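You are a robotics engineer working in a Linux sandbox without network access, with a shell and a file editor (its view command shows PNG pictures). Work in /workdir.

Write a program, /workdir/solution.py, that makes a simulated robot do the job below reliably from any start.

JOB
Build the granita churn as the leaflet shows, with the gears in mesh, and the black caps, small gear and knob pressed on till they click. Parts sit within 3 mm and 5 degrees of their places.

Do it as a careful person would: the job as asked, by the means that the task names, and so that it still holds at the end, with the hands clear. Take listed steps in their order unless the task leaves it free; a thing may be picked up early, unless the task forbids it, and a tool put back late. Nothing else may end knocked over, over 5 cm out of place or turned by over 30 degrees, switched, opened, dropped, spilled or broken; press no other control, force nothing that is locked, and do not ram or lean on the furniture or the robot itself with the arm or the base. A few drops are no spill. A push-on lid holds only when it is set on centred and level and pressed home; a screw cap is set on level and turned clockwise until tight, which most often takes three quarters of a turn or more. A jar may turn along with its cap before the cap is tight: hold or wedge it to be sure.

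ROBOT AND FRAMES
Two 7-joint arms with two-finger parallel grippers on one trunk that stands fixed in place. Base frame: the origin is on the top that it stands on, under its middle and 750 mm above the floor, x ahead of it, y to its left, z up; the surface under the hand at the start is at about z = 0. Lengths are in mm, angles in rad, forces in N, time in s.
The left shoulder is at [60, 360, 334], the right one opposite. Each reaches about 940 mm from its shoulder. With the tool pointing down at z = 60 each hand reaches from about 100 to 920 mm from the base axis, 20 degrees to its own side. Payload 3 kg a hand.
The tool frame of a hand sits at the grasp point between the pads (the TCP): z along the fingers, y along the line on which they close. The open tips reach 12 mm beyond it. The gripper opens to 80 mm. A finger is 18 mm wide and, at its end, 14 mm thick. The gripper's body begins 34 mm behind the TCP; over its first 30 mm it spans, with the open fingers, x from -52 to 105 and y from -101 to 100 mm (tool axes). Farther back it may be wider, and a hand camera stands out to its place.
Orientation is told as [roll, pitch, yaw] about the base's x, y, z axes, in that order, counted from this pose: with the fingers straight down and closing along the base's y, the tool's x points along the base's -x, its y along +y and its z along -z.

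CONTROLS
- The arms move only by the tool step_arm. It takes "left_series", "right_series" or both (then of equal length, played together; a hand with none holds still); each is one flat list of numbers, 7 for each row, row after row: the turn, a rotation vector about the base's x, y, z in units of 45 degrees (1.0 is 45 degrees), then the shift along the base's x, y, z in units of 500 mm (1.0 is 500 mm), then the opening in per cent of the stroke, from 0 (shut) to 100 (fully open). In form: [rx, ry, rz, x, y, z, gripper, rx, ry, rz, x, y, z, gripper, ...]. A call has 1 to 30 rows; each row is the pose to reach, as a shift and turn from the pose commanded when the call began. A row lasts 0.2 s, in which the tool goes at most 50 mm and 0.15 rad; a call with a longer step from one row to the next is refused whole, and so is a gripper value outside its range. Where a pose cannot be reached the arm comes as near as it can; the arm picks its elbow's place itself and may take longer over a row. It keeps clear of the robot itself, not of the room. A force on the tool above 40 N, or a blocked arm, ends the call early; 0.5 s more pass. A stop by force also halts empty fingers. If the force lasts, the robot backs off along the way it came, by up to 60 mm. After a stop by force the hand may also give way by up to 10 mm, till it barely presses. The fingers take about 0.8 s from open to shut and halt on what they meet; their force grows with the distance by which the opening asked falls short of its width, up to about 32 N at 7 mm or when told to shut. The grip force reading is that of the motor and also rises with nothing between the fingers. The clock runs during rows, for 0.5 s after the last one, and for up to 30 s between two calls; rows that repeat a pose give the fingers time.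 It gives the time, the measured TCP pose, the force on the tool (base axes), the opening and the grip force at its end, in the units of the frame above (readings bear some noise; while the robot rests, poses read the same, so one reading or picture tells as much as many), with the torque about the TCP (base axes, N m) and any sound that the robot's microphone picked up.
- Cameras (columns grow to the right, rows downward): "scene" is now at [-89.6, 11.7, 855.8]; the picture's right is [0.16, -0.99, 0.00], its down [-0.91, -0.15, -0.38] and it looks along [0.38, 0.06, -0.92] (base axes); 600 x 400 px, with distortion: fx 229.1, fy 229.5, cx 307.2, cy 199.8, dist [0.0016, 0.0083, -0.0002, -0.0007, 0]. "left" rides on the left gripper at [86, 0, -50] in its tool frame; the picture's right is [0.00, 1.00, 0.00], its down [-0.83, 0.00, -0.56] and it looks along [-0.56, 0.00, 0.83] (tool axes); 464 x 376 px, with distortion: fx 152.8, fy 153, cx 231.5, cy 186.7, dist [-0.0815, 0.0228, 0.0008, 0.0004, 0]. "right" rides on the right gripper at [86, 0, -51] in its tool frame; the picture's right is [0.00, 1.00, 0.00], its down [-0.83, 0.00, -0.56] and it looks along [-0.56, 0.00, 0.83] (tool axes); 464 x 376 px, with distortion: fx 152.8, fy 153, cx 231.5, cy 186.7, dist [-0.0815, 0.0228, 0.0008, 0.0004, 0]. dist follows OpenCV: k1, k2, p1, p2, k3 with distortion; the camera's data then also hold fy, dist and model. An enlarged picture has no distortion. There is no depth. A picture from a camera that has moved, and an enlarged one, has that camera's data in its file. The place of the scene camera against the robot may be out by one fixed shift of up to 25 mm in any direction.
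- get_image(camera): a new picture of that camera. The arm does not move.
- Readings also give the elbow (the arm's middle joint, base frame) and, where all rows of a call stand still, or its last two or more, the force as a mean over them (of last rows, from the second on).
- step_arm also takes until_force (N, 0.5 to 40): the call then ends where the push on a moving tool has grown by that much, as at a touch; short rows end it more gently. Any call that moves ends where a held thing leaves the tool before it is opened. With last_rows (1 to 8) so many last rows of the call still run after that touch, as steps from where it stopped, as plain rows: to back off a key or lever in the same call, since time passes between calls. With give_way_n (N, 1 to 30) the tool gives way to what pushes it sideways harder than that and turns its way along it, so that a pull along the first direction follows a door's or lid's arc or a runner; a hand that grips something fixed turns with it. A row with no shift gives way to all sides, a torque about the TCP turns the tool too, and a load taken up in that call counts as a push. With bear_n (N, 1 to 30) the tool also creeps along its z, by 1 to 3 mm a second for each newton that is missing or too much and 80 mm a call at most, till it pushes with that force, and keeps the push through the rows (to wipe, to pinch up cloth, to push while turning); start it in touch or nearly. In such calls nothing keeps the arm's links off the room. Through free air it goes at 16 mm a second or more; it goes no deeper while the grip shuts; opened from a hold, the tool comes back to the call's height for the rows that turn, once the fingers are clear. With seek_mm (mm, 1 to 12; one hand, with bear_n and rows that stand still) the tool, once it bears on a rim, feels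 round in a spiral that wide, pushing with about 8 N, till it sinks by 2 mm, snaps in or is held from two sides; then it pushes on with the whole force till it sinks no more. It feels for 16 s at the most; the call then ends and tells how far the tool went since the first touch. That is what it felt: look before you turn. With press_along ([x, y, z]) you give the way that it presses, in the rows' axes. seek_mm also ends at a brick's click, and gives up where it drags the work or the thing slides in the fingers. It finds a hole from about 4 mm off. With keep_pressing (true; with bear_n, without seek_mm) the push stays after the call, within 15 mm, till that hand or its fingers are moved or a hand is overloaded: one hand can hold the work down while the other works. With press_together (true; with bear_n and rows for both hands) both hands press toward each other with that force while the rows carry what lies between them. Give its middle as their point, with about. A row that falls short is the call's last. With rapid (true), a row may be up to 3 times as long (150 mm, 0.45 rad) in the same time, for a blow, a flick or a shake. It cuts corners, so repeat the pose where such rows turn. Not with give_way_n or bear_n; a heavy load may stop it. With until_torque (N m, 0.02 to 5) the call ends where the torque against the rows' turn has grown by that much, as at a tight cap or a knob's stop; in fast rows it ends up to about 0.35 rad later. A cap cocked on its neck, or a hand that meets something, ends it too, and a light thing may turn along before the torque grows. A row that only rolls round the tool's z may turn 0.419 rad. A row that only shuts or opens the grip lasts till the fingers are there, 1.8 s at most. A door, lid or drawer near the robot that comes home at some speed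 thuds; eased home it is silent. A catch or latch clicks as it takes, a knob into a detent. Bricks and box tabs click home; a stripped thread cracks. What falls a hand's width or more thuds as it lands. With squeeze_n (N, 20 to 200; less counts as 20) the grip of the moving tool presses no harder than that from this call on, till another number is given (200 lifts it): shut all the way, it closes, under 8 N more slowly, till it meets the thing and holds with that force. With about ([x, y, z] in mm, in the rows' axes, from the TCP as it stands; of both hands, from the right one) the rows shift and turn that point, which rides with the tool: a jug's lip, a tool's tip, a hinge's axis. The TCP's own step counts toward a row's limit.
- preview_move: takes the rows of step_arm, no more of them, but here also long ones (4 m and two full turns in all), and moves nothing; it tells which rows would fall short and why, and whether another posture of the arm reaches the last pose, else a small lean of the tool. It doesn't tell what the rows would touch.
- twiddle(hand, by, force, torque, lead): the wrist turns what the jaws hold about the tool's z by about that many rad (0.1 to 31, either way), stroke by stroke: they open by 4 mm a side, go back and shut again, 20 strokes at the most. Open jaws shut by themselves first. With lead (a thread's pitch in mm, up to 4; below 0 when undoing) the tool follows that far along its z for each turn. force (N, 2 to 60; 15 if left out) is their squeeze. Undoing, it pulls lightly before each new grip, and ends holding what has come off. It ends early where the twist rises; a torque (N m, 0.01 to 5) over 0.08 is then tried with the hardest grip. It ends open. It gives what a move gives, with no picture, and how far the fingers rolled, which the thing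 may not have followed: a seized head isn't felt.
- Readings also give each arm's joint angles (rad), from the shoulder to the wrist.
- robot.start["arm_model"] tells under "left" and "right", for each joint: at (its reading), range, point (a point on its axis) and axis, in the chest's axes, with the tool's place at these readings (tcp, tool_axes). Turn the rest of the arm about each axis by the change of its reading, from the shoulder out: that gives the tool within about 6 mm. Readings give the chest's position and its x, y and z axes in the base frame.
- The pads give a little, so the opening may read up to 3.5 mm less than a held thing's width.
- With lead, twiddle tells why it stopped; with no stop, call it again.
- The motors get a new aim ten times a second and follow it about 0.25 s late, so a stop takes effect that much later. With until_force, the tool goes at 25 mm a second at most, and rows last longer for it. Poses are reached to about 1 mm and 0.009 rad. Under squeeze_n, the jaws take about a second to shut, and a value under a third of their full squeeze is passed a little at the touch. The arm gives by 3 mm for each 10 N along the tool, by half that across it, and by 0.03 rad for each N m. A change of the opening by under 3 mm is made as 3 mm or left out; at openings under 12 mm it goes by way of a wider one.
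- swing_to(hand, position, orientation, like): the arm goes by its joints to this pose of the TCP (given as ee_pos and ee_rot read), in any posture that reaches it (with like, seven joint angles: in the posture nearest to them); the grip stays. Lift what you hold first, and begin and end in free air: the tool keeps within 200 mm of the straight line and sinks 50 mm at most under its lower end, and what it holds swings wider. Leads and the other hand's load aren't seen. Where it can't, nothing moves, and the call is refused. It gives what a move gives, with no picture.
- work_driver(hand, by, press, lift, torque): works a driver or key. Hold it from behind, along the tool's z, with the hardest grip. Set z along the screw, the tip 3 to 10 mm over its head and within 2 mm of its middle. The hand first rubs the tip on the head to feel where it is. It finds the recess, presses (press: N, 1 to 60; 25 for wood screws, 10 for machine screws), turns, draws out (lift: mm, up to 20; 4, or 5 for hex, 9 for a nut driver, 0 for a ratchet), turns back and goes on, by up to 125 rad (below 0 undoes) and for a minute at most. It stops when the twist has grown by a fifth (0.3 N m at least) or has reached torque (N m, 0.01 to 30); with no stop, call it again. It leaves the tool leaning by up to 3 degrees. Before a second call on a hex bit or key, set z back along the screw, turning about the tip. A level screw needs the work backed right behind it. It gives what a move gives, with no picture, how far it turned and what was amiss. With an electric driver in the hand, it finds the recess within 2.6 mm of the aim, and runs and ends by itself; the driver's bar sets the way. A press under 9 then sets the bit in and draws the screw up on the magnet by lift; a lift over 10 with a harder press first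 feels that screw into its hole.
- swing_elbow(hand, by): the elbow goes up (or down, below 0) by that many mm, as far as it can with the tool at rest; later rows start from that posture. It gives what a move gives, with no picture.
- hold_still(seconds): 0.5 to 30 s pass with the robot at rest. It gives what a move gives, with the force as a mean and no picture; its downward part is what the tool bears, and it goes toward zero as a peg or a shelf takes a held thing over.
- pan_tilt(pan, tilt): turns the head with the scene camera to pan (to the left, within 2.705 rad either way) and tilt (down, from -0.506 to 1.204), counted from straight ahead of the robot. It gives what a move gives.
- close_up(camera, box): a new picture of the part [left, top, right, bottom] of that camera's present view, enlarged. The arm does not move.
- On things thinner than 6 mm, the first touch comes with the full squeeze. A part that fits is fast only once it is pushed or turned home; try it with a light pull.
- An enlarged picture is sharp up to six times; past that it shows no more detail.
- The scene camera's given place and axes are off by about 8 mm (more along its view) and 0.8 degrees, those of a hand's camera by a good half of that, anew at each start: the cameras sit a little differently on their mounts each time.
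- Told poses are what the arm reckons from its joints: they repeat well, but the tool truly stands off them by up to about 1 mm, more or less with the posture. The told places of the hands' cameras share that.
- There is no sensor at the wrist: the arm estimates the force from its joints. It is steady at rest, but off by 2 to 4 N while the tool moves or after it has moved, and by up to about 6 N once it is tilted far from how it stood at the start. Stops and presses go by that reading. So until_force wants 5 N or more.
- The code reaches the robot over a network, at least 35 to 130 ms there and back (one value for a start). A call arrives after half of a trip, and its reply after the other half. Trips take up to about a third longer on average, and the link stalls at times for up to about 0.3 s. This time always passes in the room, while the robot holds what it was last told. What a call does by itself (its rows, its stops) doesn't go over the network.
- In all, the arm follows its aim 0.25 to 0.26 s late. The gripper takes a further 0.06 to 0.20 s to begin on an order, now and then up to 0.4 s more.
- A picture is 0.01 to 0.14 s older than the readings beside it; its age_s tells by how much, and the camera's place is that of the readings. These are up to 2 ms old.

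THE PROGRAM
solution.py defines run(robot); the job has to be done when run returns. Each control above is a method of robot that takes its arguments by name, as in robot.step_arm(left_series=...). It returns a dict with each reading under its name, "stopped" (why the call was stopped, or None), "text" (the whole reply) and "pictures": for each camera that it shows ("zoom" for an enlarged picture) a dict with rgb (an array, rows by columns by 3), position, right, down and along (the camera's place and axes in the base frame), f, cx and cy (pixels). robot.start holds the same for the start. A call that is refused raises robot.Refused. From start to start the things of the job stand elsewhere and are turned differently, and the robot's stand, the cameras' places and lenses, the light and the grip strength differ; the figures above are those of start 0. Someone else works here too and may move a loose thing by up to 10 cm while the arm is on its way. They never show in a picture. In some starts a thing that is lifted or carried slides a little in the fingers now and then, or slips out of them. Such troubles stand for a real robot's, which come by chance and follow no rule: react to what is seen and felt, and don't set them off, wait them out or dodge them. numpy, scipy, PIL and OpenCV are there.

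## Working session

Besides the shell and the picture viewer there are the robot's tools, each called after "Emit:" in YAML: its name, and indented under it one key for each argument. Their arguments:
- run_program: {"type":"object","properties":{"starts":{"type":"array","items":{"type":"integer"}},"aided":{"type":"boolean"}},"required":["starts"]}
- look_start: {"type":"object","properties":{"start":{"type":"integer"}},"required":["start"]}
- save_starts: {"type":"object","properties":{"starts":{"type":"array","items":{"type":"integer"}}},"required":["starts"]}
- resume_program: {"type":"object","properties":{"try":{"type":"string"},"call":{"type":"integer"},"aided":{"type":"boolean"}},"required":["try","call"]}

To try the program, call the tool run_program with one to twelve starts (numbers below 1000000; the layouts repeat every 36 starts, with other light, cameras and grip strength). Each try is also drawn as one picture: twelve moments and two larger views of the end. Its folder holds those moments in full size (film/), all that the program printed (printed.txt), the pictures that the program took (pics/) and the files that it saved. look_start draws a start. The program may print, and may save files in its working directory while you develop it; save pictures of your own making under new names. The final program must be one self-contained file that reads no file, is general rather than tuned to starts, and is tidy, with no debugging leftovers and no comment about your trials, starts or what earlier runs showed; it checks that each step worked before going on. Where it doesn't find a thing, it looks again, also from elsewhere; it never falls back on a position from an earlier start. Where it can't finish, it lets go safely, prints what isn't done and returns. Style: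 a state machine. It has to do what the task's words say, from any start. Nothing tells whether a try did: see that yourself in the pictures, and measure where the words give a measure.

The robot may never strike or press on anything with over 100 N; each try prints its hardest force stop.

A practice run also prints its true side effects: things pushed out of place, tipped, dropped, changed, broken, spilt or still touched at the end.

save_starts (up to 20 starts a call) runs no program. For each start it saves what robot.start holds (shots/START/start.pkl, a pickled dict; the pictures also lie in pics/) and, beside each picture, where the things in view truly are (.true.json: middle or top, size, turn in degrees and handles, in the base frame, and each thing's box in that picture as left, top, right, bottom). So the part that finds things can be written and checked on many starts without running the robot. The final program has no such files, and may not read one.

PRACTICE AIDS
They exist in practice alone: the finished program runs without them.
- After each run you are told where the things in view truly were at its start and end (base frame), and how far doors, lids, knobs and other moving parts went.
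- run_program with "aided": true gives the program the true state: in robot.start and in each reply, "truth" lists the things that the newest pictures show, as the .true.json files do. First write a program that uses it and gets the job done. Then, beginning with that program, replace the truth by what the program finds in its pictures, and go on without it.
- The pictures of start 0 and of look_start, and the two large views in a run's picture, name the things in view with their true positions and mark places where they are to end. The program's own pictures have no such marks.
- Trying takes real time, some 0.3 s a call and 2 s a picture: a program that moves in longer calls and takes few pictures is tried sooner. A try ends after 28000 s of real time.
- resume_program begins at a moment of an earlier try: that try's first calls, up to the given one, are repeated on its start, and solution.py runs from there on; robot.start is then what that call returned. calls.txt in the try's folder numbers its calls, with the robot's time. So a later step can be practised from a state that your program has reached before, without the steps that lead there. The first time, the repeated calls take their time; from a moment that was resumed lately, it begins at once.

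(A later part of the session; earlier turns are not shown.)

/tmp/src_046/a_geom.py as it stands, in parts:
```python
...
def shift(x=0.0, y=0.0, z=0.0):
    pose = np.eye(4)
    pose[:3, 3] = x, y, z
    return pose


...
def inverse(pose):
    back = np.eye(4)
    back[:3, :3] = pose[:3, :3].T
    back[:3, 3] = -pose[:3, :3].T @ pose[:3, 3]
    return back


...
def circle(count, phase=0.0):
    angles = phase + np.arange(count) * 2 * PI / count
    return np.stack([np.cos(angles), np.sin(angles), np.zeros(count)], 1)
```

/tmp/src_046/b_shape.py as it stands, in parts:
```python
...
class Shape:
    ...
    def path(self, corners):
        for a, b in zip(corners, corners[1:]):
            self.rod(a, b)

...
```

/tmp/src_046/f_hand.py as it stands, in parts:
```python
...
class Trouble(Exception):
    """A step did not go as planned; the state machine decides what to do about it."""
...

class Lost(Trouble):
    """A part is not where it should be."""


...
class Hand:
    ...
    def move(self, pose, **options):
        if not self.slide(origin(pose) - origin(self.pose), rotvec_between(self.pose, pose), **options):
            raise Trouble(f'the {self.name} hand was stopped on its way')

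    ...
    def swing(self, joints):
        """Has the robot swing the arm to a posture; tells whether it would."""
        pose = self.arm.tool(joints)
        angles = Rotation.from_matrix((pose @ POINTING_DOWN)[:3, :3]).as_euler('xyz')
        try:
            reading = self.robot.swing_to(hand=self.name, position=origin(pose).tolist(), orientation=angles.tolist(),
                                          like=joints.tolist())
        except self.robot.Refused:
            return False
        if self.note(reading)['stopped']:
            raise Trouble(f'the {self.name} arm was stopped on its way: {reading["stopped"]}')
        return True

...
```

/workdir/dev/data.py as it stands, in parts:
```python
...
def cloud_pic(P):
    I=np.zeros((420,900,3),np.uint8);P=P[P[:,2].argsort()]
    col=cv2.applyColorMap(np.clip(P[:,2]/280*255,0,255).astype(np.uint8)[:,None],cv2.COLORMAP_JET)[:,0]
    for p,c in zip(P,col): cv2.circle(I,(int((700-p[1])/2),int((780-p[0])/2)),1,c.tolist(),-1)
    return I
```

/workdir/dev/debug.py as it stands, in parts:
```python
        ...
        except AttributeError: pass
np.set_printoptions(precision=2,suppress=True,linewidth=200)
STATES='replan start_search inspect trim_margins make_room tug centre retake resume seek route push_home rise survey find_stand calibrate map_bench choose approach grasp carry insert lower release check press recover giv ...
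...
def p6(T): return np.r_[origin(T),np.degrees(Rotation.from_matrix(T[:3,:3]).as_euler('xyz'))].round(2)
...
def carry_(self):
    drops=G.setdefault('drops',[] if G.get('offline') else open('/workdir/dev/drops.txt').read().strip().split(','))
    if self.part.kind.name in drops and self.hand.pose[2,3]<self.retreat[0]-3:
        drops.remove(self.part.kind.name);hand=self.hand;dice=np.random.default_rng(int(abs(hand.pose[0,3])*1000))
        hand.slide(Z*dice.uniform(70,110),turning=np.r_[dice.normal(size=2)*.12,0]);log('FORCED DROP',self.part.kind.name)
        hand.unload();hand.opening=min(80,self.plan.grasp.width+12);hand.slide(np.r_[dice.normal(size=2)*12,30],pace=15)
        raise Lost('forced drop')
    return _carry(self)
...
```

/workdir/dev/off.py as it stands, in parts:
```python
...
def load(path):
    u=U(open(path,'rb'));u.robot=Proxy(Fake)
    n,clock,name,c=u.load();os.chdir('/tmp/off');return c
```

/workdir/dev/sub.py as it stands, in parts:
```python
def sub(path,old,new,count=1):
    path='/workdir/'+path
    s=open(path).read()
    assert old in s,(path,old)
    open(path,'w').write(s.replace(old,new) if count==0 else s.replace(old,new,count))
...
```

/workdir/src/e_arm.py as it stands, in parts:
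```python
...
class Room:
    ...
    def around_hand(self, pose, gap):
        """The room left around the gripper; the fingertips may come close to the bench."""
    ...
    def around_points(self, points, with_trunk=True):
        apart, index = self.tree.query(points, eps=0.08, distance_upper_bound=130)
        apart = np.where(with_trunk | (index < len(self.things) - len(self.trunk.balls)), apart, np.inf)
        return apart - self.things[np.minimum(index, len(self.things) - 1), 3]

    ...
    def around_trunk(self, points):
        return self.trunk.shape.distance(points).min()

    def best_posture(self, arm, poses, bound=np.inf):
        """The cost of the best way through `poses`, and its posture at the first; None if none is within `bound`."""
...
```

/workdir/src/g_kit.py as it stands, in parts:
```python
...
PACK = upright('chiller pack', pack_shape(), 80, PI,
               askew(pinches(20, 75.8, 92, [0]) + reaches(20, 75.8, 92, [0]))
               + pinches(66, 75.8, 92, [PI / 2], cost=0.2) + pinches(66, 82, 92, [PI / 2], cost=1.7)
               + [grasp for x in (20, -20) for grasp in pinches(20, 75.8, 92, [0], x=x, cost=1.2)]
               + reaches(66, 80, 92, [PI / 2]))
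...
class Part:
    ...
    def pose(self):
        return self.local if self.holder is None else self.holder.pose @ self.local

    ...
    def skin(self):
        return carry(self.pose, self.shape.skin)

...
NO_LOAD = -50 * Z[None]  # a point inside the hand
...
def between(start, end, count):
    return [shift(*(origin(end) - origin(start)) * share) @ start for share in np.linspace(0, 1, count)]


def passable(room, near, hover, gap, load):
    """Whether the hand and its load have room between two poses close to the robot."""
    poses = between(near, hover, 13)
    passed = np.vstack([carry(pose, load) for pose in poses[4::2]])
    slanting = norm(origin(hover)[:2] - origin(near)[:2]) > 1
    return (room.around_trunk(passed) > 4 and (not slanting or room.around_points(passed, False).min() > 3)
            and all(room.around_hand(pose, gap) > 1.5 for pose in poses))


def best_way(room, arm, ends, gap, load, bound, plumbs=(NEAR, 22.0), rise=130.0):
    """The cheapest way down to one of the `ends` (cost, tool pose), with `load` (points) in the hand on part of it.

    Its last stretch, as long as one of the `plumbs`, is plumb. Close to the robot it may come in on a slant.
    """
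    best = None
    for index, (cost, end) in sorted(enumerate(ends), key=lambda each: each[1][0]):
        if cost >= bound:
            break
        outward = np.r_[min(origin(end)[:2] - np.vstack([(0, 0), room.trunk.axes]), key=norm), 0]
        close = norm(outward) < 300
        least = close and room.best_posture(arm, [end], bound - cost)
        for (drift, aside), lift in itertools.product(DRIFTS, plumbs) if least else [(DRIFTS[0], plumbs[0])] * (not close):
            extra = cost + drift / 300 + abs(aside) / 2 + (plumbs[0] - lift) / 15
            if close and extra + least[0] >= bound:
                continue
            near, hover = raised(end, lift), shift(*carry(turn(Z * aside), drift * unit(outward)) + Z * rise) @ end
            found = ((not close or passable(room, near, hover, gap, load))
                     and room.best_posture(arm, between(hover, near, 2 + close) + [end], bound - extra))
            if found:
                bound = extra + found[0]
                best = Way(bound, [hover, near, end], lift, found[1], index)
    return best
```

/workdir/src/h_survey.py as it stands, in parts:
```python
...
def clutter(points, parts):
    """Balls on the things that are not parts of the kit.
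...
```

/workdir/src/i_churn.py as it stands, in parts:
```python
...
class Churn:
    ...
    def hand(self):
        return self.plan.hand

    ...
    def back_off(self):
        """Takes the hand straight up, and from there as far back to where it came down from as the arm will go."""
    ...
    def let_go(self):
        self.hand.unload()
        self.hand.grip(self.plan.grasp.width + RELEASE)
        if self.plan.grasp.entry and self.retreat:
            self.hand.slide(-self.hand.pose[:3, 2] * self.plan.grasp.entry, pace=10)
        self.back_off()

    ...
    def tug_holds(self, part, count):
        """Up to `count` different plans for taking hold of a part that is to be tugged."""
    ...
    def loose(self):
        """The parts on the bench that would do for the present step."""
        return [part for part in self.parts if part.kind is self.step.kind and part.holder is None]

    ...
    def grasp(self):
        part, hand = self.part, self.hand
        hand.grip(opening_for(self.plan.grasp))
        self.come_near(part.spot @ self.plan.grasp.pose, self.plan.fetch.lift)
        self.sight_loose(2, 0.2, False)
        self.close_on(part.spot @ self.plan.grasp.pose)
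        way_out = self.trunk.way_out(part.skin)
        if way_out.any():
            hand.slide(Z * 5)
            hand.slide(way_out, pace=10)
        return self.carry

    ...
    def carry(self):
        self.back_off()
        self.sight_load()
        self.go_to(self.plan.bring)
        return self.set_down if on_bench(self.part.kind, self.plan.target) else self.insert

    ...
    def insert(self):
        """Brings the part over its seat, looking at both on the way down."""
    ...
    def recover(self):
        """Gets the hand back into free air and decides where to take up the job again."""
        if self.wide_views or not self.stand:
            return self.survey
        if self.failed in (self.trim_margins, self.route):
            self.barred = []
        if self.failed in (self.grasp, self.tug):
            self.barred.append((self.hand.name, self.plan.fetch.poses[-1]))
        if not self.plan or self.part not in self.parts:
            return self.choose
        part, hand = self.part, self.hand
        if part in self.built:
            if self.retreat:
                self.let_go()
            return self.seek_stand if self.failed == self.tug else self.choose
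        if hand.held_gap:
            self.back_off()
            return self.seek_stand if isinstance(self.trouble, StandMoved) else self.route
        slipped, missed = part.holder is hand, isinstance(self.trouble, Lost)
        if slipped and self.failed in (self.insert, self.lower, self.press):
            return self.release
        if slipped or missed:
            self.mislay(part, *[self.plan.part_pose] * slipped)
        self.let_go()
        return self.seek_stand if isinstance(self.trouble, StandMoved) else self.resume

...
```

```bash
cd /workdir && cat dev/off.py dev/sub.py dev/why4.py dev/plan.py; ls runs/049_start186/ck | tail -12
```

```text
import sys,os
sys.path.insert(0,'/workdir/dev')
os.makedirs('/tmp/off',exist_ok=True)
from debug import *
import debug
class Fake:
    start=None
    class Refused(Exception): pass
G['offline']=True
def load(path):
    u=U(open(path,'rb'));u.robot=Proxy(Fake)
    n,clock,name,c=u.load();os.chdir('/tmp/off');return c
def sub(path,old,new,count=1):
    path='/workdir/'+path
    s=open(path).read()
    assert old in s,(path,old)
    open(path,'w').write(s.replace(old,new) if count==0 else s.replace(old,new,count))
def between(path,a,b,new):
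    path='/workdir/'+path
    s=open(path).read();i=s.index(a);j=s.index(b,i) if b else len(s)
    open(path,'w').write(s[:i]+new+s[j:])
from plan import *
for d in sys.argv[1:]:
  c=load(f'/workdir/dev/hard/{d}.pkl')
  for part in c.loose():
   for pl in c.tug_holds(part,10):
    print(d,part.kind.name,p6(part.spot).round(),pl.hand.name,round(pl.cost),pl.grasp.width,p6(pl.fetch.poses[2]@POINTING_DOWN).round())
    room=c.room(pl.hand,without=part);body=part.skin[::4];start=pl.fetch.poses[2]
    for L in (42,75):
      txt=''
      for way in L*circle(12):
        end=shift(*way)@start;ps=between(start,end,13);passed=np.vstack([carry(q@inverse(start),body) for q in ps[4::2]])
        txt+=f' t{room.around_trunk(passed):.0f},p{min(99,room.around_points(passed,False).min()):.0f},h{min(room.around_hand(q,pl.grasp.width) for q in ps):.0f}'+('+' if room.best_posture(pl.hand.arm,[start,end]) else '-')
      print(L,txt)
"""Offline: plan the whole job from a survey checkpoint."""
from off import *
def whole(path,verbose=False,fell=None):
    c=load(path);c.setbacks=0;c.leads,c.decoys,c.traces=[],[],[];c.close_views=[];c.trunk=TRUNK;out=[];t0=time.process_time();q={h.name:c.parks[h.name] for h in c.hands};n=0
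    while len(c.built)<13 and n<24+20*bool(fell):
        n+=1;t=time.process_time()
        if fell: fell(c,out)
        try: r=c.choose()
        except Trouble as e: out.append(f'FAIL {e}');break
        if r==c.make_room:
            try:
                if c.make_room()==c.trim_margins: c.trim_margins()
            except Trouble as e:
                out.append(f'TRIM {c.step.kind.name} {time.process_time()-t:.0f}s')
                if c.setbacks>=12: break
                continue
            pl=c.plan;way=origin(pl.bring.poses[2])-origin(pl.fetch.poses[2]);th=c.part.holder or c.part;th.local=shift(*way)@th.spot@turn(Z*pl.grasp.skew*(th is c.part))@th.rest.pose
            out.append(f'TUG {th.kind.name} {way.round()[:2]} by {c.part.kind.name} {c.hand.name[0]} g{pl.grasp.cost:.1f} c{pl.cost:.1f} {time.process_time()-t:.0f}s');continue
        if r!=c.approach: out.append('MISSING '+c.step.kind.name);break
        pl=c.plan;h=pl.hand;part=pl.part;room=c.room(h);flag=''
        if not next(room.routes(h.arm,q[h.name],pl.fetch.posture,np.zeros((0,4))),None): flag+=' NOROUTE1'
        hold=inverse(pl.bring.poses[2])@pl.target;load_=as_balls(thinned(carry(hold,part.shape.skin),20),12.)
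        if not next(c.room(h,without=part).routes(h.arm,pl.fetch.posture,pl.bring.posture,load_),None): flag+=' NOROUTE2'
        if flag: c.barred.append((h.name,(pl.fetch if '1' in flag else pl.bring).poses[-1]))
        else:
            q={k:c.parks[k] for k in q};q[h.name]=pl.bring.posture
            if on_bench(part.kind,pl.target): rest=min(part.kind.rests,key=lambda e:norm(e.pose[2,:3]-pl.target[2,:3]));part.lay(rest,pl.target@inverse(rest.pose))
            else: part.attach(c.stand,pl.target);c.built.append(part);c.barred=[]
        t=time.process_time()-t;lean=np.degrees(np.arccos(-pl.fetch.poses[2][2,2].clip(-1,1)));lean2=np.degrees(np.arccos(-pl.bring.poses[2][2,2].clip(-1,1)))
        if verbose or flag or part.rest is not part.kind.rests[0] or on_bench(part.kind,pl.target) or pl.cost>4 or part.kind is KNOB or t>10:
            out.append(f"{part.kind.name[:9]}{'>b'+str(part.kind.rests.index(part.rest)) if on_bench(part.kind,pl.target) else ''} {h.name[0]} c{pl.cost:.1f} g{pl.grasp.cost:.1f} w{pl.grasp.width:.0f}{f' skew{pl.grasp.skew}' if pl.grasp.skew else ''} l{lean:.0f}/{lean2:.0f} {t:.0f}s{flag}")
    return c,out,time.process_time()-t0
if __name__=='__main__':
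    for d in sys.argv[1:]:
        f=glob.glob(f'/workdir/dev/lay/{d}.pkl') or sorted(glob.glob(f'/workdir/runs/{d}/ck/*choose*')) or glob.glob(f'/workdir/dev/hard/{d[1:]}.pkl');d=d.lstrip('@')
        if not f: print(d,'no checkpoint');continue
        c,out,t=whole(f[0])
        if len(c.built)<13:
            c.failed=None
            with open(f'/workdir/dev/hard/{d}.pkl','wb') as o: P(o).dump((0,0,'choose',c))
        print(d,f'{t:.0f}s',' | '.join(out),flush=True)
1173_choose.pkl
1191_choose.pkl
1202_carry.pkl
1206_recover.pkl
1207_seek.pkl
1220_choose.pkl
1233_carry.pkl
1239_insert.pkl
1251_lower.pkl
1259_check.pkl
1267_choose.pkl
1267_recover.pkl
```

```bash
cd /workdir && cat > /tmp/e1.py <<'E'
import sys;sys.path.insert(0,'/workdir/dev')
from sub import *
sub('src/g_kit.py','''def passable(room, near, hover, gap, load):
    """Whether the hand and its load have room between two poses close to the robot."""''','''def passable(room, near, hover, gap, load):
    """Whether the hand and its load have room between two poses."""''')
sub('src/g_kit.py','''            found = ((not close or passable(room, near, hover, gap, load))
                     and room.best_posture(arm, between(hover, near, 2 + close) + [end], bound - extra))
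            if found:
''','''            if close and not passable(room, near, hover, gap, load):
                continue
            found = room.best_posture(arm, between(hover, near, 2 + close) + [end], bound - extra)
            if found and (close or passable(room, near, hover, gap, NO_LOAD)):
''')
sub('src/f_hand.py','''class Lost(Trouble):''','''class Bumped(Trouble):
    """A hand has met something on its way."""


class Lost(Trouble):''')
sub('src/f_hand.py',"raise Trouble(f'the {self.name} hand was stopped on its way')","raise Bumped(f'the {self.name} hand was stopped on its way')")
sub('src/f_hand.py',"raise Trouble(f'the {self.name} arm was stopped on its way","raise Bumped(f'the {self.name} arm was stopped on its way",0)
sub('src/i_churn.py','''        part, hand = self.part, self.hand
        if part in self.built:
            if self.retreat:
                self.let_go()
            return self.seek_stand if self.failed == self.tug else self.choose
        if hand.held_gap:
            self.back_off()
            return self.seek_stand if isinstance(self.trouble, StandMoved) else self.route
''','''        part, hand = self.part, self.hand
        shaken = isinstance(self.trouble, (StandMoved, Bumped)) or self.failed == self.tug
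        if part in self.built:
            if self.retreat:
                self.let_go()
            return self.seek_stand if shaken else self.choose
        if hand.held_gap:
            self.back_off()
            return self.seek_stand if shaken else self.route
''')
sub('src/i_churn.py','''        return self.seek_stand if isinstance(self.trouble, StandMoved) else self.resume''','''        return self.seek_stand if shaken else self.resume''')
sub('dev/debug.py',"if self.part.kind.name in drops and self.hand.pose[2,3]<self.retreat[0]-3:","if self.part.kind.name in drops and self.retreat and self.hand.pose[2,3]<self.retreat[0]-3:")
sub('dev/debug.py',"np.set_printoptions","import warnings;warnings.filterwarnings('ignore',message='Gimbal')\nnp.set_printoptions")
sub('dev/plan.py',"c.leads,c.decoys,c.traces=[],[],[]","c.leads,c.decoys,c.traces=[],[],collections.defaultdict(list)")
E
python3 /tmp/e1.py
cat > /tmp/w.py <<'E'
import sys;sys.path.insert(0,'/workdir/dev')
from off import *
c=load('/workdir/runs/049_start186/ck/1267_choose.pkl')
print(p6(c.stand.pose),[(p.kind.name,p6(p.spot).round()) for p in c.loose()])
for part in [p for p in c.built if p.kind is PACK]+c.loose():
   for pl in c.tug_holds(part,3):
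    print(part.kind.name,p6(part.spot).round(),pl.hand.name,round(pl.cost),pl.grasp.width,p6(pl.fetch.poses[2]@POINTING_DOWN).round())
    thing=part.holder or part
    room=c.room(pl.hand,without=thing);body=np.vstack([p.skin[::4] for p in c.parts if thing in (p,p.holder)]);start=pl.fetch.poses[2]
    for L in (42,75):
      txt=''
      for way in L*circle(12):
        end=shift(*way)@start;ps=between(start,end,13);passed=np.vstack([carry(q@inverse(start),body) for q in ps[4::2]])
        txt+=f' t{room.around_trunk(passed):.0f},p{min(99,room.around_points(passed,False).min()):.0f},h{min(room.around_hand(q,pl.grasp.width) for q in ps):.0f}'+('+' if room.best_posture(pl.hand.arm,[start,end]) else '-')
      print(L,txt)
from data import cloud_pic
cv2.imwrite('/tmp/a.png',cloud_pic(np.vstack([c.clutter[:,:3]]+[p.skin for p in c.parts])))
E
python3 /tmp/w.py
```

```text
[ 284.93 -321.55   -0.11    0.      0.    -87.2 ] [('knob', array([ 157., -297.,    0.,    0.,    0.,  -61.]))]
chiller pack [ 342. -318.   13.    0.    0.   93.] left 3 66 [ 343. -318.  103.   -0.   23.    3.]
42  t67,p53,h30+ t65,p51,h30+ t61,p46,h30+ t54,p39,h30+ t34,p20,h30+ t18,p5,h30+ t11,p2,h30+ t16,p3,h30+ t30,p17,h30+ t51,p37,h30+ t59,p45,h30- t65,p51,h30+
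75  t78,p64,h30- t75,p61,h30+ t66,p52,h30+ t54,p40,h30+ t22,p4,h30+ t-10,p1,h30+ t-21,p1,h30+ t-13,p1,h30+ t13,p5,h30- t49,p36,h30- t64,p50,h30- t74,p60,h30-
chiller pack [ 342. -318.   13.    0.    0.   93.] left 3 66 [ 343. -318.  103.    0.  -23. -177.]
42  t67,p53,h30+ t65,p51,h30+ t61,p46,h30+ t54,p39,h30+ t34,p20,h30+ t18,p5,h30+ t11,p2,h30+ t16,p3,h30+ t30,p17,h30+ t51,p37,h30+ t59,p45,h30- t65,p51,h30+
75  t78,p64,h24- t75,p61,h30+ t66,p52,h30+ t54,p40,h30+ t22,p4,h30+ t-10,p1,h30+ t-21,p1,h30+ t-13,p1,h30+ t13,p5,h30- t49,p36,h30- t64,p50,h30- t74,p60,h30-
chiller pack [ 342. -318.   13.    0.    0.   93.] left 3 66 [ 344. -318.  108.    0.  -32. -177.]
42  t67,p53,h30+ t65,p51,h30+ t61,p46,h30+ t54,p39,h30+ t34,p20,h30+ t18,p5,h30+ t11,p2,h30+ t16,p3,h30+ t30,p17,h30+ t51,p37,h30- t59,p45,h30- t65,p51,h30-
75  t78,p64,h14- t75,p61,h18+ t66,p52,h30+ t54,p40,h30+ t22,p4,h30+ t-10,p1,h30+ t-21,p1,h30+ t-13,p1,h30+ t13,p5,h30- t49,p36,h30- t64,p50,h30- t74,p60,h20-
```

```bash
cd /workdir && ls dev/lay | tr '\n' ' '; : > dev/drops.txt; (OPENBLAS_NUM_THREADS=1 python3 dev/plan.py $(seq 0 2 35) > /tmp/p0.txt 2>&1 &  OPENBLAS_NUM_THREADS=1 python3 dev/plan.py $(seq 1 2 35) > /tmp/p1.txt 2>&1; wait); cat /tmp/p0.txt /tmp/p1.txt | sort -n | cut -c1-260
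```

```text
0.pkl 034_start56.npy 034_start58.npy 035_start51.npy 036_start40.npy 036_start43.npy 036_start48.npy 036_start49.npy 036_start50.npy 036_start52.npy 037_start75.npy 037_start77.npy 037_start80.npy 037_start81.npy 037_start83.npy 039_start72.npy 039_start73.npy 039_start74.npy 039_start89.npy 039_start90.npy 040_start105.npy 040_start106.npy 040_start78.npy 040_start82.npy 040_start91.npy 040_start93.npy 043_start101.npy 043_start139.npy 043_start63.npy 043_start64.npy 043_start66.npy 043_start68.npy 043_start71.npy 1.pkl 10.pkl 11.pkl 12.pkl 13.pkl 14.pkl 15.pkl 16.pkl 17.pkl 18.pkl 19.pkl 2.pkl 20.pkl 21.pkl 22.pkl 27.pkl 28.pkl 29.pkl 3.pkl 30.pkl 31.pkl 32.pkl 33.pkl 34.pkl 35.pkl 4.pkl 5.pkl 6.pkl 7.pkl 8.pkl 9.pkl 
Still running in the background as job /tmp/bash_jobs.1000/8de38d47b3d0 (pid 11464).
```

```bash
tail -n +2 /tmp/bash_jobs.1000/8de38d47b3d0/stdout | cut -c1-250; cat /tmp/p0.txt | head -1 | cut -c1-250
```

```text
1 29s chiller p r c4.3 g1.2 w66 l23/23 1s | can r c4.1 g2.5 w4 l0/0 2s | bridge>b0 l c8.7 g6.8 w8 l34/34 5s | knob>b0 r c9.1 g5.5 w18 l0/0 3s | knob r c4.4 g0.4 w18 l37/51 2s
2 36s chiller p r c4.1 g0.7 w66 l11/11 1s | chiller p>b0 r c4.1 g0.8 w66 l11/11 3s | can r c4.1 g2.5 w4 l0/0 2s | cap>b0 l c5.5 g1.0 w19 l23/23 9s | knob>b0 r c10.1 g6.0 w18 l11/11 4s | knob r c1.7 g0.4 w18 l37/51 1s
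3 22s chiller p r c5.2 g1.2 w66 l23/23 1s | can r c4.1 g2.5 w4 l0/0 2s | cap>b0 l c7.5 g2.0 w19 l32/32 5s | knob l c3.7 g0.4 w18 l37/51 1s
4 67s chiller p>b0 r c3.9 g0.0 w20 l0/0 5s | can l c4.2 g3.0 w4 l11/11 3s | bridge>b0 l c8.7 g5.6 w8 l11/11 25s NOROUTE2 | bridge>b0 l c8.6 g5.6 w8 l11/11 10s | cap l c4.2 g0.6 w19 l11/11 4s | knob>b0 l c12.7 g9.1 w33 l11/11 5s | knob l c2.4 g0.4 w18
5 40s chiller p r c4.1 g0.6 w20 l11/11 3s | chiller p>b0 r c4.2 g1.4 w66 l23/23 4s | can l c4.1 g2.5 w4 l0/0 3s | bridge>b0 r c6.7 g5.6 w8 l11/11 3s | TUG cap [21. 36.] by cap l g35.1 c2.1 14s | knob r c3.0 g0.4 w18 l37/51 1s
6 94s chiller p l c4.1 g0.5 w20 l11/11 3s | chiller p r c5.0 g1.7 w20 l11/11 1s | chiller p r c5.0 g2.0 w66 l32/32 3s | chiller p>b0 l c4.9 g1.4 w66 l23/23 2s | can r c4.6 g3.0 w4 l11/11 3s | bridge>b0 l c9.3 g7.8 w30 l34/34 11s | cap r c8.3 g2.6 w19
7 27s can l c4.1 g2.5 w4 l0/0 2s | bridge>b0 r c9.0 g7.0 w30 l23/23 3s | cap r c5.4 g2.2 w19 l46/46 2s | knob>b0 r c11.1 g6.0 w18 l11/11 4s | knob r c1.8 g0.4 w18 l37/51 1s
8 22s chiller p>b0 r c5.4 g2.0 w66 l32/32 2s | can r c4.1 g2.5 w4 l0/0 1s | cap l c9.1 g3.5 w19 l36/36 6s | knob r c2.6 g0.0 w18 l45/43 1s
9 21s chiller p l c4.0 g1.2 w66 l23/23 1s | can l c4.1 g2.5 w4 l0/0 2s | bridge r c5.2 g4.5 w30 l23/23 1s | knob>b0 l c12.2 g7.7 w18 l46/46 3s | knob r c2.5 g0.4 w18 l37/51 0s
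10 43s chiller p r c4.4 g1.2 w66 l23/23 1s | chiller p r c4.2 g1.2 w66 l23/23 2s | TUG stand [ 36. -21.] by chiller pack r g0.7 c6.8 6s | chiller p>b0 r c9.1 g2.2 w66 l46/46 3s | can r c4.3 g2.5 w4 l0/0 1s | lid r c3.2 g1.0 w27 l23/23 11s | small gea
11 21s chiller p l c5.4 g1.7 w20 l11/11 0s | can l c4.1 g2.5 w4 l0/0 3s | small gea r c5.3 g2.6 w16 l54/54 2s | knob>b0 r c13.5 g7.7 w18 l46/46 3s | knob l c4.8 g0.0 w18 l45/43 1s
12 27s chiller p r c4.1 g1.2 w66 l23/23 1s | can r c4.1 g2.5 w4 l0/0 2s | cap l c4.8 g1.2 w19 l23/23 2s | large gea>b0 r c2.9 g0.0 w50 l0/0 6s | knob>b0 r c10.5 g8.5 w33 l0/0 3s | knob r c4.1 g0.4 w18 l37/51 1s
13 21s can r c4.1 g2.5 w4 l0/0 1s | bridge>b0 l c7.8 g5.6 w8 l11/11 6s | cap l c4.3 g1.0 w19 l23/23 3s | knob r c3.8 g0.0 w18 l45/43 0s
14 38s chiller p>b0 r c3.6 g1.2 w20 l23/23 2s | can r c4.1 g2.5 w4 l0/0 2s | bridge>b0 l c7.5 g4.5 w30 l23/23 4s | large gea>b0 l c3.7 g1.2 w50 l23/23 14s | knob l c4.6 g0.4 w18 l37/51 1s
15 15s chiller p r c5.4 g1.8 w20 l11/11 2s | can r c4.1 g2.5 w4 l0/0 2s | large gea l c5.2 g1.0 w50 l23/23 3s | knob r c4.3 g0.4 w18 l37/51 0s
16 23s chiller p r c4.7 g1.7 w20 l11/11 2s | chiller p>b0 r c5.1 g2.0 w66 l32/32 3s | can r c4.1 g2.5 w4 l0/0 2s | cap l c4.8 g1.2 w19 l23/23 3s | knob r c3.3 g0.4 w18 l37/51 1s
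17 31s chiller p>b0 r c4.6 g2.4 w20 l50/50 4s | can l c4.1 g2.5 w4 l0/0 2s | paddle l c4.1 g1.2 w10 l23/23 2s | bridge>b0 l c7.5 g5.6 w8 l11/11 5s | knob r c3.5 g0.0 w18 l45/43 1s
18 21s chiller p l c4.5 g0.7 w66 l11/11 1s | can l c4.1 g2.5 w4 l0/0 2s | cap l c4.1 g1.2 w19 l23/23 2s | knob>b0 l c15.8 g10.9 w18 skew-0.3 l23/23 4s | knob l c2.8 g0.4 w18 l37/51 1s
19 59s chiller p>b0 r c5.1 g2.2 w66 l46/46 3s | can r c4.4 g2.5 w4 l0/0 2s | bridge>b0 r c6.5 g4.5 w30 l23/23 3s | TUG stand [-110.    0.] by chiller pack l g0.7 c3.1 28s | knob>b0 l c11.2 g6.0 w18 l11/11 4s | knob r c2.2 g0.4 w18 l37/51 0s
20 20s chiller p>b0 r c4.7 g2.2 w66 l46/46 3s | can l c4.2 g2.5 w4 l0/0 1s | bridge>b0 r c7.9 g6.5 w30 l11/11 2s | knob>b0 l c13.6 g9.7 w33 l23/23 3s | knob l c2.8 g0.4 w18 l37/51 1s
21 41s chiller p r c4.1 g1.2 w66 l23/23 2s | can r c4.1 g2.5 w4 l0/0 2s | TUG stand [-42.   0.] by chiller pack r g0.7 c2.1 14s | knob>b0 l c17.9 g11.7 w18 skew-0.65 l11/11 5s | knob r c2.3 g0.4 w18 l37/51 1s
22 24s chiller p r c4.9 g1.2 w66 l23/23 1s | can r c4.2 g2.5 w4 l0/0 2s | bridge>b0 l c7.2 g6.0 w8 l23/23 4s | knob r c2.0 g0.4 w18 l37/51 1s
23 no checkpoint
24 no checkpoint
25 no checkpoint
26 no checkpoint
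27 22s chiller p>b0 r c3.9 g1.2 w20 l23/23 3s | can r c4.1 g2.5 w4 l0/0 3s | knob r c2.2 g0.4 w18 l37/51 0s
28 44s chiller p r c4.7 g1.0 w20 l23/23 2s | chiller p>b0 r c6.3 g2.2 w20 l46/46 5s | chiller p r c4.4 g1.7 w20 l11/11 1s | can r c4.3 g2.5 w4 l0/0 2s | bridge>b0 r c9.0 g6.2 w8 l23/23 9s | knob r c1.8 g0.4 w18 l37/51 1s
29 34s chiller p r c4.5 g0.6 w20 l11/11 1s | chiller p>b0 r c6.9 g2.8 w66 l36/36 5s | chiller p l c4.2 g1.2 w66 l23/23 1s | can l c4.2 g2.5 w4 l0/0 2s | cap r c4.4 g1.8 w19 l34/34 4s | large gea>b0 l c7.1 g2.8 w50 l32/32 5s | knob r c2.7 g0.4 w18 l37
30 31s chiller p>b0 r c8.1 g1.8 w20 l11/11 3s | chiller p r c4.5 g1.7 w20 l11/11 1s | can r c4.1 g2.5 w4 l0/0 2s | knob>b0 r c15.1 g9.7 w33 l23/23 4s | knob r c2.2 g0.4 w18 l37/51 1s
31 86s chiller p r c4.1 g1.2 w66 l23/23 2s | chiller p r c4.5 g1.8 w20 l11/11 1s | can r c4.2 g3.0 w4 l11/11 3s | TUG stand [42.  0.] by chiller pack r g1.2 c8.7 24s | bridge>b0 r c9.4 g5.3 w30 l34/34 11s | TUG cap [ 36. -21.] by cap r g37.9 c4.0 19s
32 22s chiller p>b0 r c3.7 g1.2 w20 l23/23 2s | can r c4.4 g2.5 w4 l0/0 2s | bridge>b0 r c7.2 g5.0 w8 l0/0 3s | knob l c1.7 g0.4 w18 l37/51 0s
33 34s TRIM chiller pack 1s | chiller p>b0 l c7.4 g2.4 w66 l50/50 3s | can l c4.3 g3.0 w4 l11/11 3s | bridge>b0 l c5.9 g4.5 w30 l23/23 4s | cap>b0 r c5.2 g1.2 w19 l23/23 5s | knob>b0 r c16.6 g11.1 w18 skew-0.65 l0/0 3s | knob l c3.1 g0.4 w18 l37/51 1
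34 43s chiller p>b0 r c6.6 g2.6 w66 l54/54 8s | chiller p r c4.3 g1.2 w66 l23/23 1s | can r c4.1 g2.5 w4 l0/0 1s | small gea l c4.3 g2.6 w16 l54/54 1s | TUG stand [-38.  65.] by chiller pack r g1.2 c11.8 12s | knob>b0 r c12.7 g9.1 w33 l11/11 2s | kno
35 25s chiller p>b0 r c5.2 g2.0 w20 l32/32 3s | can r c4.1 g2.5 w4 l0/0 2s | knob r c3.0 g0.4 w18 l37/51 0s
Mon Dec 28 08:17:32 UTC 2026
0 22s chiller p r c4.5 g1.8 w20 l11/11 1s | can r c4.1 g2.5 w4 l0/0 2s | lid r c4.5 g2.0 w27 l32/32 3s | cap l c8.6 g2.8 w19 l36/36 8s | knob>b0 l c8.4 g5.5 w18 l0/0 3s | knob l c2.8 g0.4 w18 l37/51 1s
```

```bash
cd /workdir && grep -c "FAIL\|MISSING" /tmp/p0.txt /tmp/p1.txt; cat dev/drops.txt
```

```text
/tmp/p0.txt:0
/tmp/p1.txt:0
```

Emit:
run_program:
  starts: [222,226,235,237,247,249,250]
  aided: true

```text
start 222: the program ran to its end; ended at 1162 s after 804 calls; force stops 0; side effects: none; picture: runs/050_start222/film.png
truly, at the start (base frame, mm): churn stand middle [369.0, -380.0, 82.0], turned -90.0 degrees; chiller pack middle [106.0, -135.0, 47.0], turned 127.0 degrees; chiller pack middle [455.0, -60.0, 47.0], turned 160.0 degrees; chiller pack middle [350.0, -25.0, 47.0], turned -11.0 degrees; chiller pack middle [147.0, -223.0, 47.0], turned 119.0 degrees; freezing can middle [433.0, -175.0, 53.0], turned -66.0 degrees; can lid middle [253.0, -181.0, 14.0], turned 106.0 degrees; gear bridge middle [245.0, -380.0, 13.0], turned -90.0 degrees; large gear middle [487.0, -384.0, 13.0], turned -100.0 degrees; locking cap middle [331.0, -568.0, 9.0], turned -99.0 degrees; small gear middle [459.0, -568.0, 11.0], turned 6.0 degrees; crank knob middle [158.0, -298.0, 9.0], turned -62.0 degrees; press spindle middle [425.0, 35.0, 31.0], turned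 -90.0 degrees; handwheel middle [515.0, 60.0, 9.0], turned -90.0 degrees; leaflet middle [632.0, -380.0, 133.0], turned -90.0 degrees; spindle holder middle [425.0, 35.0, 15.0], turned -90.0 degrees
truly, at the end (base frame, mm): churn stand middle [336.0, -442.0, 82.0], turned -99.0 degrees; chiller pack middle [391.0, -450.0, 59.0], turned 81.0 degrees; chiller pack middle [281.0, -432.0, 59.0], turned 81.0 degrees; chiller pack middle [328.0, -496.0, 59.0], turned 171.0 degrees; chiller pack middle [345.0, -386.0, 59.0], turned -9.0 degrees; freezing can middle [337.0, -440.0, 65.0], turned 177.0 degrees; can lid middle [337.0, -440.0, 124.0], turned 124.0 degrees; gear bridge middle [337.0, -441.0, 153.0], turned -99.0 degrees; large gear middle [332.0, -477.0, 164.0], turned -96.0 degrees; locking cap middle [350.0, -358.0, 159.0], turned 29.0 degrees; locking cap middle [323.0, -526.0, 159.0], turned -49.0 degrees; small gear middle [336.0, -440.0, 162.0], turned 76.0 degrees; crank knob middle [316.0, -476.0, 180.0], turned 3.0 degrees
tug: the left arm fell short of its pose
The churn is built.
real 829 cpu 187 MB 790

start 226: the program ran to its end; ended at 1056 s after 781 calls; force stops 0; side effects: none; picture: runs/050_start226/film.png
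truly, at the start (base frame, mm): churn stand middle [354.0, -471.0, 82.0], turned -177.0 degrees; chiller pack middle [207.0, -430.0, 47.0], turned -88.0 degrees; chiller pack middle [379.0, -203.0, 47.0], turned 103.0 degrees; chiller pack middle [470.0, -202.0, 47.0], turned -91.0 degrees; chiller pack middle [250.0, -189.0, 47.0], turned -172.0 degrees; freezing can middle [414.0, -322.0, 53.0], turned -106.0 degrees; churn paddle middle [172.0, -651.0, 75.0], turned -26.0 degrees; can lid middle [283.0, -272.0, 14.0], turned -81.0 degrees; gear bridge middle [340.0, -660.0, 13.0], turned 52.0 degrees; large gear middle [159.0, -785.0, 13.0], turned -146.0 degrees; locking cap middle [292.0, -801.0, 9.0], turned 101.0 degrees; locking cap middle [353.0, -784.0, 9.0], turned -14.0 degrees; small gear middle [187.0, -292.0, 11.0], turned -110.0 degrees; crank knob middle [145.0, -449.0, 9.0], turned -171.0 degrees; press spindle middle [425.0, -65.0, 31.0], turned -90.0 degrees; handwheel middle [515.0, -40.0, 9.0], turned -90.0 degrees
truly, at the end (base frame, mm): churn stand middle [385.0, -431.0, 82.0], turned -174.0 degrees; chiller pack middle [441.0, -427.0, 59.0], turned 96.0 degrees; chiller pack middle [329.0, -439.0, 59.0], turned 96.0 degrees; chiller pack middle [379.0, -377.0, 59.0], turned -174.0 degrees; chiller pack middle [390.0, -489.0, 59.0], turned 6.0 degrees; freezing can middle [385.0, -434.0, 65.0], turned -84.0 degrees; can lid middle [384.0, -434.0, 124.0], turned -46.0 degrees; gear bridge middle [384.0, -433.0, 153.0], turned -174.0 degrees; large gear middle [347.0, -437.0, 164.0], turned -173.0 degrees; locking cap middle [470.0, -423.0, 159.0], turned 152.0 degrees; locking cap middle [301.0, -441.0, 159.0], turned -23.0 degrees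; small gear middle [384.0, -433.0, 162.0], turned -84.0 degrees; crank knob middle [346.0, -422.0, 180.0], turned 123.0 degrees
grasp: the knob is not where it was
The churn is built.
real 732 cpu 148 MB 710

start 235: the program ran to its end; ended at 931 s after 730 calls; force stops 0; side effects: none; picture: runs/050_start235/film.png
truly, at the start (base frame, mm): churn stand middle [395.0, 12.0, 82.0], turned -90.0 degrees; chiller pack middle [433.0, 203.0, 47.0], turned -2.0 degrees; chiller pack middle [207.0, 303.0, 47.0], turned 100.0 degrees; chiller pack middle [140.0, 170.0, 47.0], turned -72.0 degrees; chiller pack middle [499.0, 294.0, 47.0], turned -179.0 degrees; freezing can middle [315.0, 246.0, 53.0], turned 90.0 degrees; churn paddle middle [414.0, -140.0, 75.0], turned 86.0 degrees; can lid middle [128.0, 53.0, 14.0], turned 103.0 degrees; gear bridge middle [272.0, 37.0, 13.0], turned 92.0 degrees; large gear middle [497.0, -249.0, 13.0], turned -111.0 degrees; locking cap middle [305.0, -293.0, 9.0], turned 105.0 degrees; locking cap middle [235.0, -147.0, 9.0], turned -162.0 degrees; small gear middle [505.0, -24.0, 11.0], turned -100.0 degrees; crank knob middle [149.0, -128.0, 9.0], turned -53.0 degrees; leaflet middle [632.0, 20.0, 133.0], turned -90.0 degrees; press spindle middle [425.0, 435.0, 31.0], turned -90.0 degrees
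truly, at the end (base frame, mm): churn stand middle [292.0, 12.0, 82.0], turned -90.0 degrees; chiller pack middle [293.0, -45.0, 59.0], turned 0.0 degrees; chiller pack middle [293.0, 68.0, 59.0], turned 180.0 degrees; chiller pack middle [349.0, 11.0, 59.0], turned -90.0 degrees; chiller pack middle [236.0, 12.0, 59.0], turned 90.0 degrees; freezing can middle [294.0, 12.0, 65.0], turned 152.0 degrees; churn paddle middle [294.0, 11.0, 91.0], turned 0.0 degrees; can lid middle [294.0, 12.0, 124.0], turned 88.0 degrees; gear bridge middle [293.0, 12.0, 153.0], turned -90.0 degrees; large gear middle [293.0, -25.0, 164.0], turned -95.0 degrees; locking cap middle [293.0, 97.0, 159.0], turned 135.0 degrees; locking cap middle [292.0, -73.0, 159.0], turned 78.0 degrees; small gear middle [294.0, 11.0, 162.0], turned 123.0 degrees; crank knob middle [278.0, -23.0, 180.0], turned 41.0 degrees
insert: the stand is not where it was
The churn is built.
real 680 cpu 119 MB 999

start 237: the program ran to its end; ended at 869 s after 665 calls; force stops 0; side effects: none; picture: runs/050_start237/film.png
truly, at the start (base frame, mm): churn stand middle [364.0, -127.0, 82.0], turned -92.0 degrees; chiller pack middle [229.0, 216.0, 47.0], turned 106.0 degrees; chiller pack middle [399.0, 143.0, 47.0], turned 91.0 degrees; chiller pack middle [465.0, 147.0, 47.0], turned -127.0 degrees; chiller pack middle [327.0, 211.0, 47.0], turned 177.0 degrees; freezing can middle [415.0, 40.0, 53.0], turned -90.0 degrees; churn paddle middle [201.0, -116.0, 75.0], turned -177.0 degrees; can lid middle [258.0, 97.0, 14.0], turned -54.0 degrees; gear bridge middle [145.0, 83.0, 13.0], turned -79.0 degrees; large gear middle [445.0, -319.0, 13.0], turned 92.0 degrees; locking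 cap middle [292.0, -432.0, 9.0], turned -70.0 degrees; locking cap middle [342.0, -438.0, 9.0], turned 23.0 degrees; small gear middle [487.0, -176.0, 11.0], turned 53.0 degrees; crank knob middle [266.0, -276.0, 9.0], turned -26.0 degrees; leaflet middle [632.0, -130.0, 133.0], turned -90.0 degrees; press spindle middle [425.0, 285.0, 31.0], turned -90.0 degrees
truly, at the end (base frame, mm): churn stand middle [329.0, -128.0, 82.0], turned -93.0 degrees; chiller pack middle [333.0, -71.0, 59.0], turned -3.0 degrees; chiller pack middle [386.0, -131.0, 59.0], turned 87.0 degrees; chiller pack middle [275.0, -126.0, 59.0], turned -93.0 degrees; chiller pack middle [328.0, -184.0, 59.0], turned 177.0 degrees; freezing can middle [331.0, -128.0, 65.0], turned -47.0 degrees; churn paddle middle [331.0, -128.0, 91.0], turned -92.0 degrees; can lid middle [331.0, -128.0, 124.0], turned 93.0 degrees; gear bridge middle [331.0, -128.0, 153.0], turned -93.0 degrees; large gear middle [329.0, -165.0, 164.0], turned -96.0 degrees; locking cap middle [334.0, -43.0, 159.0], turned 17.0 degrees; locking cap middle [326.0, -213.0, 159.0], turned 125.0 degrees; small gear middle [331.0, -128.0, 162.0], turned 88.0 degrees; crank knob middle [314.0, -163.0, 180.0], turned 29.0 degrees
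The churn is built.
real 631 cpu 104 MB 879

start 247: the program ran to its end; ended at 751 s after 458 calls; force stops 0; side effects: none; picture: runs/050_start247/film.png
truly, at the start (base frame, mm): churn stand middle [388.0, -403.0, 82.0], turned -88.0 degrees; chiller pack middle [453.0, -39.0, 47.0], turned 83.0 degrees; chiller pack middle [209.0, -56.0, 47.0], turned 20.0 degrees; chiller pack middle [454.0, -122.0, 47.0], turned 24.0 degrees; chiller pack middle [360.0, -32.0, 47.0], turned -167.0 degrees; freezing can middle [418.0, -231.0, 53.0], turned 73.0 degrees; churn paddle middle [271.0, -764.0, 75.0], turned -15.0 degrees; can lid middle [176.0, -184.0, 14.0], turned -90.0 degrees; gear bridge middle [232.0, -387.0, 13.0], turned -78.0 degrees; large gear middle [350.0, -597.0, 13.0], turned 68.0 degrees; locking cap middle [153.0, -421.0, 9.0], turned -150.0 degrees; locking cap middle [460.0, -675.0, 9.0], turned 73.0 degrees; small gear middle [172.0, -640.0, 11.0], turned 104.0 degrees; crank knob middle [392.0, -678.0, 9.0], turned 110.0 degrees; press spindle middle [425.0, 35.0, 31.0], turned -90.0 degrees; handwheel middle [515.0, 60.0, 9.0], turned -90.0 degrees
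truly, at the end (base frame, mm): churn stand middle [423.0, -401.0, 82.0], turned -89.0 degrees; chiller pack middle [423.0, -345.0, 59.0], turned -179.0 degrees; chiller pack middle [424.0, -457.0, 59.0], turned 0.0 degrees; chiller pack middle [367.0, -402.0, 59.0], turned -89.0 degrees; chiller pack middle [478.0, -401.0, 59.0], turned -89.0 degrees; freezing can middle [424.0, -401.0, 65.0], turned -16.0 degrees; churn paddle middle [425.0, -402.0, 91.0], turned 0.0 degrees; can lid middle [424.0, -402.0, 124.0], turned 0.0 degrees; gear bridge middle [430.0, -223.0, 10.0], turned 30.0 degrees; large gear middle [350.0, -597.0, 13.0], turned 68.0 degrees; locking cap middle [153.0, -421.0, 9.0], turned -150.0 degrees; locking cap middle [460.0, -675.0, 9.0], turned 73.0 degrees; small gear middle [172.0, -640.0, 11.0], turned 104.0 degrees; crank knob middle [392.0, -678.0, 9.0], turned 110.0 degrees
carry: the right arm found no clear way
carry: the right hand has lost its load
grasp: the fingers did not close on the bridge as they should
trim_margins: there is no clear way to take the bridge
trim_margins: there is no clear way to take the bridge
trim_margins: there is no clear way to take the bridge
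trim_margins: there is no clear way to take the bridge
trim_margins: there is no clear way to take the bridge
Not done: bridge, cap, cap, small gear, large gear, knob
real 661 cpu 207 MB 916

start 249: the program ran to its end; ended at 837 s after 671 calls; force stops 0; side effects: none; picture: runs/050_start249/film.png
truly, at the start (base frame, mm): churn stand middle [357.0, 62.0, 82.0], turned -97.0 degrees; chiller pack middle [169.0, -2.0, 47.0], turned 161.0 degrees; chiller pack middle [444.0, 255.0, 47.0], turned 60.0 degrees; chiller pack middle [400.0, 380.0, 47.0], turned 177.0 degrees; freezing can middle [347.0, 227.0, 53.0], turned -179.0 degrees; churn paddle middle [426.0, -299.0, 75.0], turned -154.0 degrees; can lid middle [182.0, 248.0, 14.0], turned -87.0 degrees; gear bridge middle [96.0, -121.0, 13.0], turned 29.0 degrees; large gear middle [323.0, -320.0, 13.0], turned -156.0 degrees; locking cap middle [230.0, -66.0, 9.0], turned 128.0 degrees; locking cap middle [456.0, -141.0, 9.0], turned 42.0 degrees; small gear middle [111.0, 166.0, 11.0], turned -15.0 degrees; crank knob middle [408.0, -80.0, 9.0], turned 172.0 degrees; leaflet middle [582.0, 70.0, 133.0], turned -90.0 degrees; handwheel middle [465.0, 510.0, 9.0], turned -90.0 degrees; press spindle middle [375.0, 485.0, 31.0], turned -90.0 degrees
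truly, at the end (base frame, mm): churn stand middle [357.0, 62.0, 82.0], turned -97.0 degrees; chiller pack middle [301.0, 69.0, 59.0], turned -97.0 degrees; chiller pack middle [363.0, 118.0, 59.0], turned -8.0 degrees; chiller pack middle [414.0, 55.0, 59.0], turned -97.0 degrees; chiller pack middle [351.0, 7.0, 59.0], turned -7.0 degrees; freezing can middle [357.0, 62.0, 65.0], turned -112.0 degrees; churn paddle middle [358.0, 60.0, 91.0], turned 174.0 degrees; can lid middle [358.0, 61.0, 124.0], turned 11.0 degrees; gear bridge middle [358.0, 61.0, 153.0], turned -97.0 degrees; large gear middle [353.0, 25.0, 164.0], turned -96.0 degrees; locking cap middle [347.0, -22.0, 159.0], turned 75.0 degrees; locking cap middle [367.0, 146.0, 159.0], turned 110.0 degrees; small gear middle [358.0, 60.0, 162.0], turned 105.0 degrees; crank knob middle [337.0, 27.0, 180.0], turned -65.0 degrees
trim_margins: there is no clear way to take the chiller pack
The churn is built.
real 591 cpu 78 MB 905

start 250: the program ran to its end; ended at 865 s after 647 calls; force stops 0; side effects: none; picture: runs/050_start250/film.png
truly, at the start (base frame, mm): churn stand middle [331.0, -19.0, 82.0], turned 131.0 degrees; chiller pack middle [326.0, 346.0, 47.0], turned -82.0 degrees; chiller pack middle [144.0, 253.0, 47.0], turned -114.0 degrees; chiller pack middle [485.0, 293.0, 47.0], turned 30.0 degrees; chiller pack middle [514.0, 399.0, 47.0], turned 169.0 degrees; freezing can middle [379.0, 239.0, 53.0], turned -84.0 degrees; churn paddle middle [416.0, -227.0, 75.0], turned 158.0 degrees; can lid middle [233.0, 217.0, 14.0], turned -101.0 degrees; gear bridge middle [101.0, 88.0, 13.0], turned 95.0 degrees; large gear middle [415.0, -369.0, 13.0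], turned -138.0 degrees; locking cap middle [191.0, -179.0, 9.0], turned 101.0 degrees; locking cap middle [320.0, -223.0, 9.0], turned 3.0 degrees; small gear middle [171.0, -281.0, 11.0], turned -147.0 degrees; crank knob middle [481.0, -49.0, 9.0], turned -87.0 degrees; leaflet middle [611.0, 38.0, 133.0], turned -92.0 degrees; granita pot middle [280.0, -565.0, 28.0], turned -90.0 degrees
truly, at the end (base frame, mm): churn stand middle [276.0, 14.0, 82.0], turned 136.0 degrees; chiller pack middle [236.0, -28.0, 59.0], turned 136.0 degrees; chiller pack middle [317.0, -26.0, 59.0], turned 46.0 degrees; chiller pack middle [236.0, 52.0, 59.0], turned 46.0 degrees; chiller pack middle [314.0, 54.0, 59.0], turned -46.0 degrees; freezing can middle [277.0, 12.0, 65.0], turned -127.0 degrees; churn paddle middle [276.0, 13.0, 91.0], turned 48.0 degrees; can lid middle [277.0, 13.0, 124.0], turned -83.0 degrees; gear bridge middle [275.0, 12.0, 153.0], turned 136.0 degrees; large gear middle [248.0, 38.0, 164.0], turned 137.0 degrees; locking cap middle [336.0, -46.0, 159.0], turned 41.0 degrees; locking cap middle [214.0, 72.0, 159.0], turned -131.0 degrees; small gear middle [276.0, 13.0, 162.0], turned 166.0 degrees; crank knob middle [259.0, 49.0, 180.0], turned 69.0 degrees
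The churn is built.
real 644 cpu 95 MB 715
```

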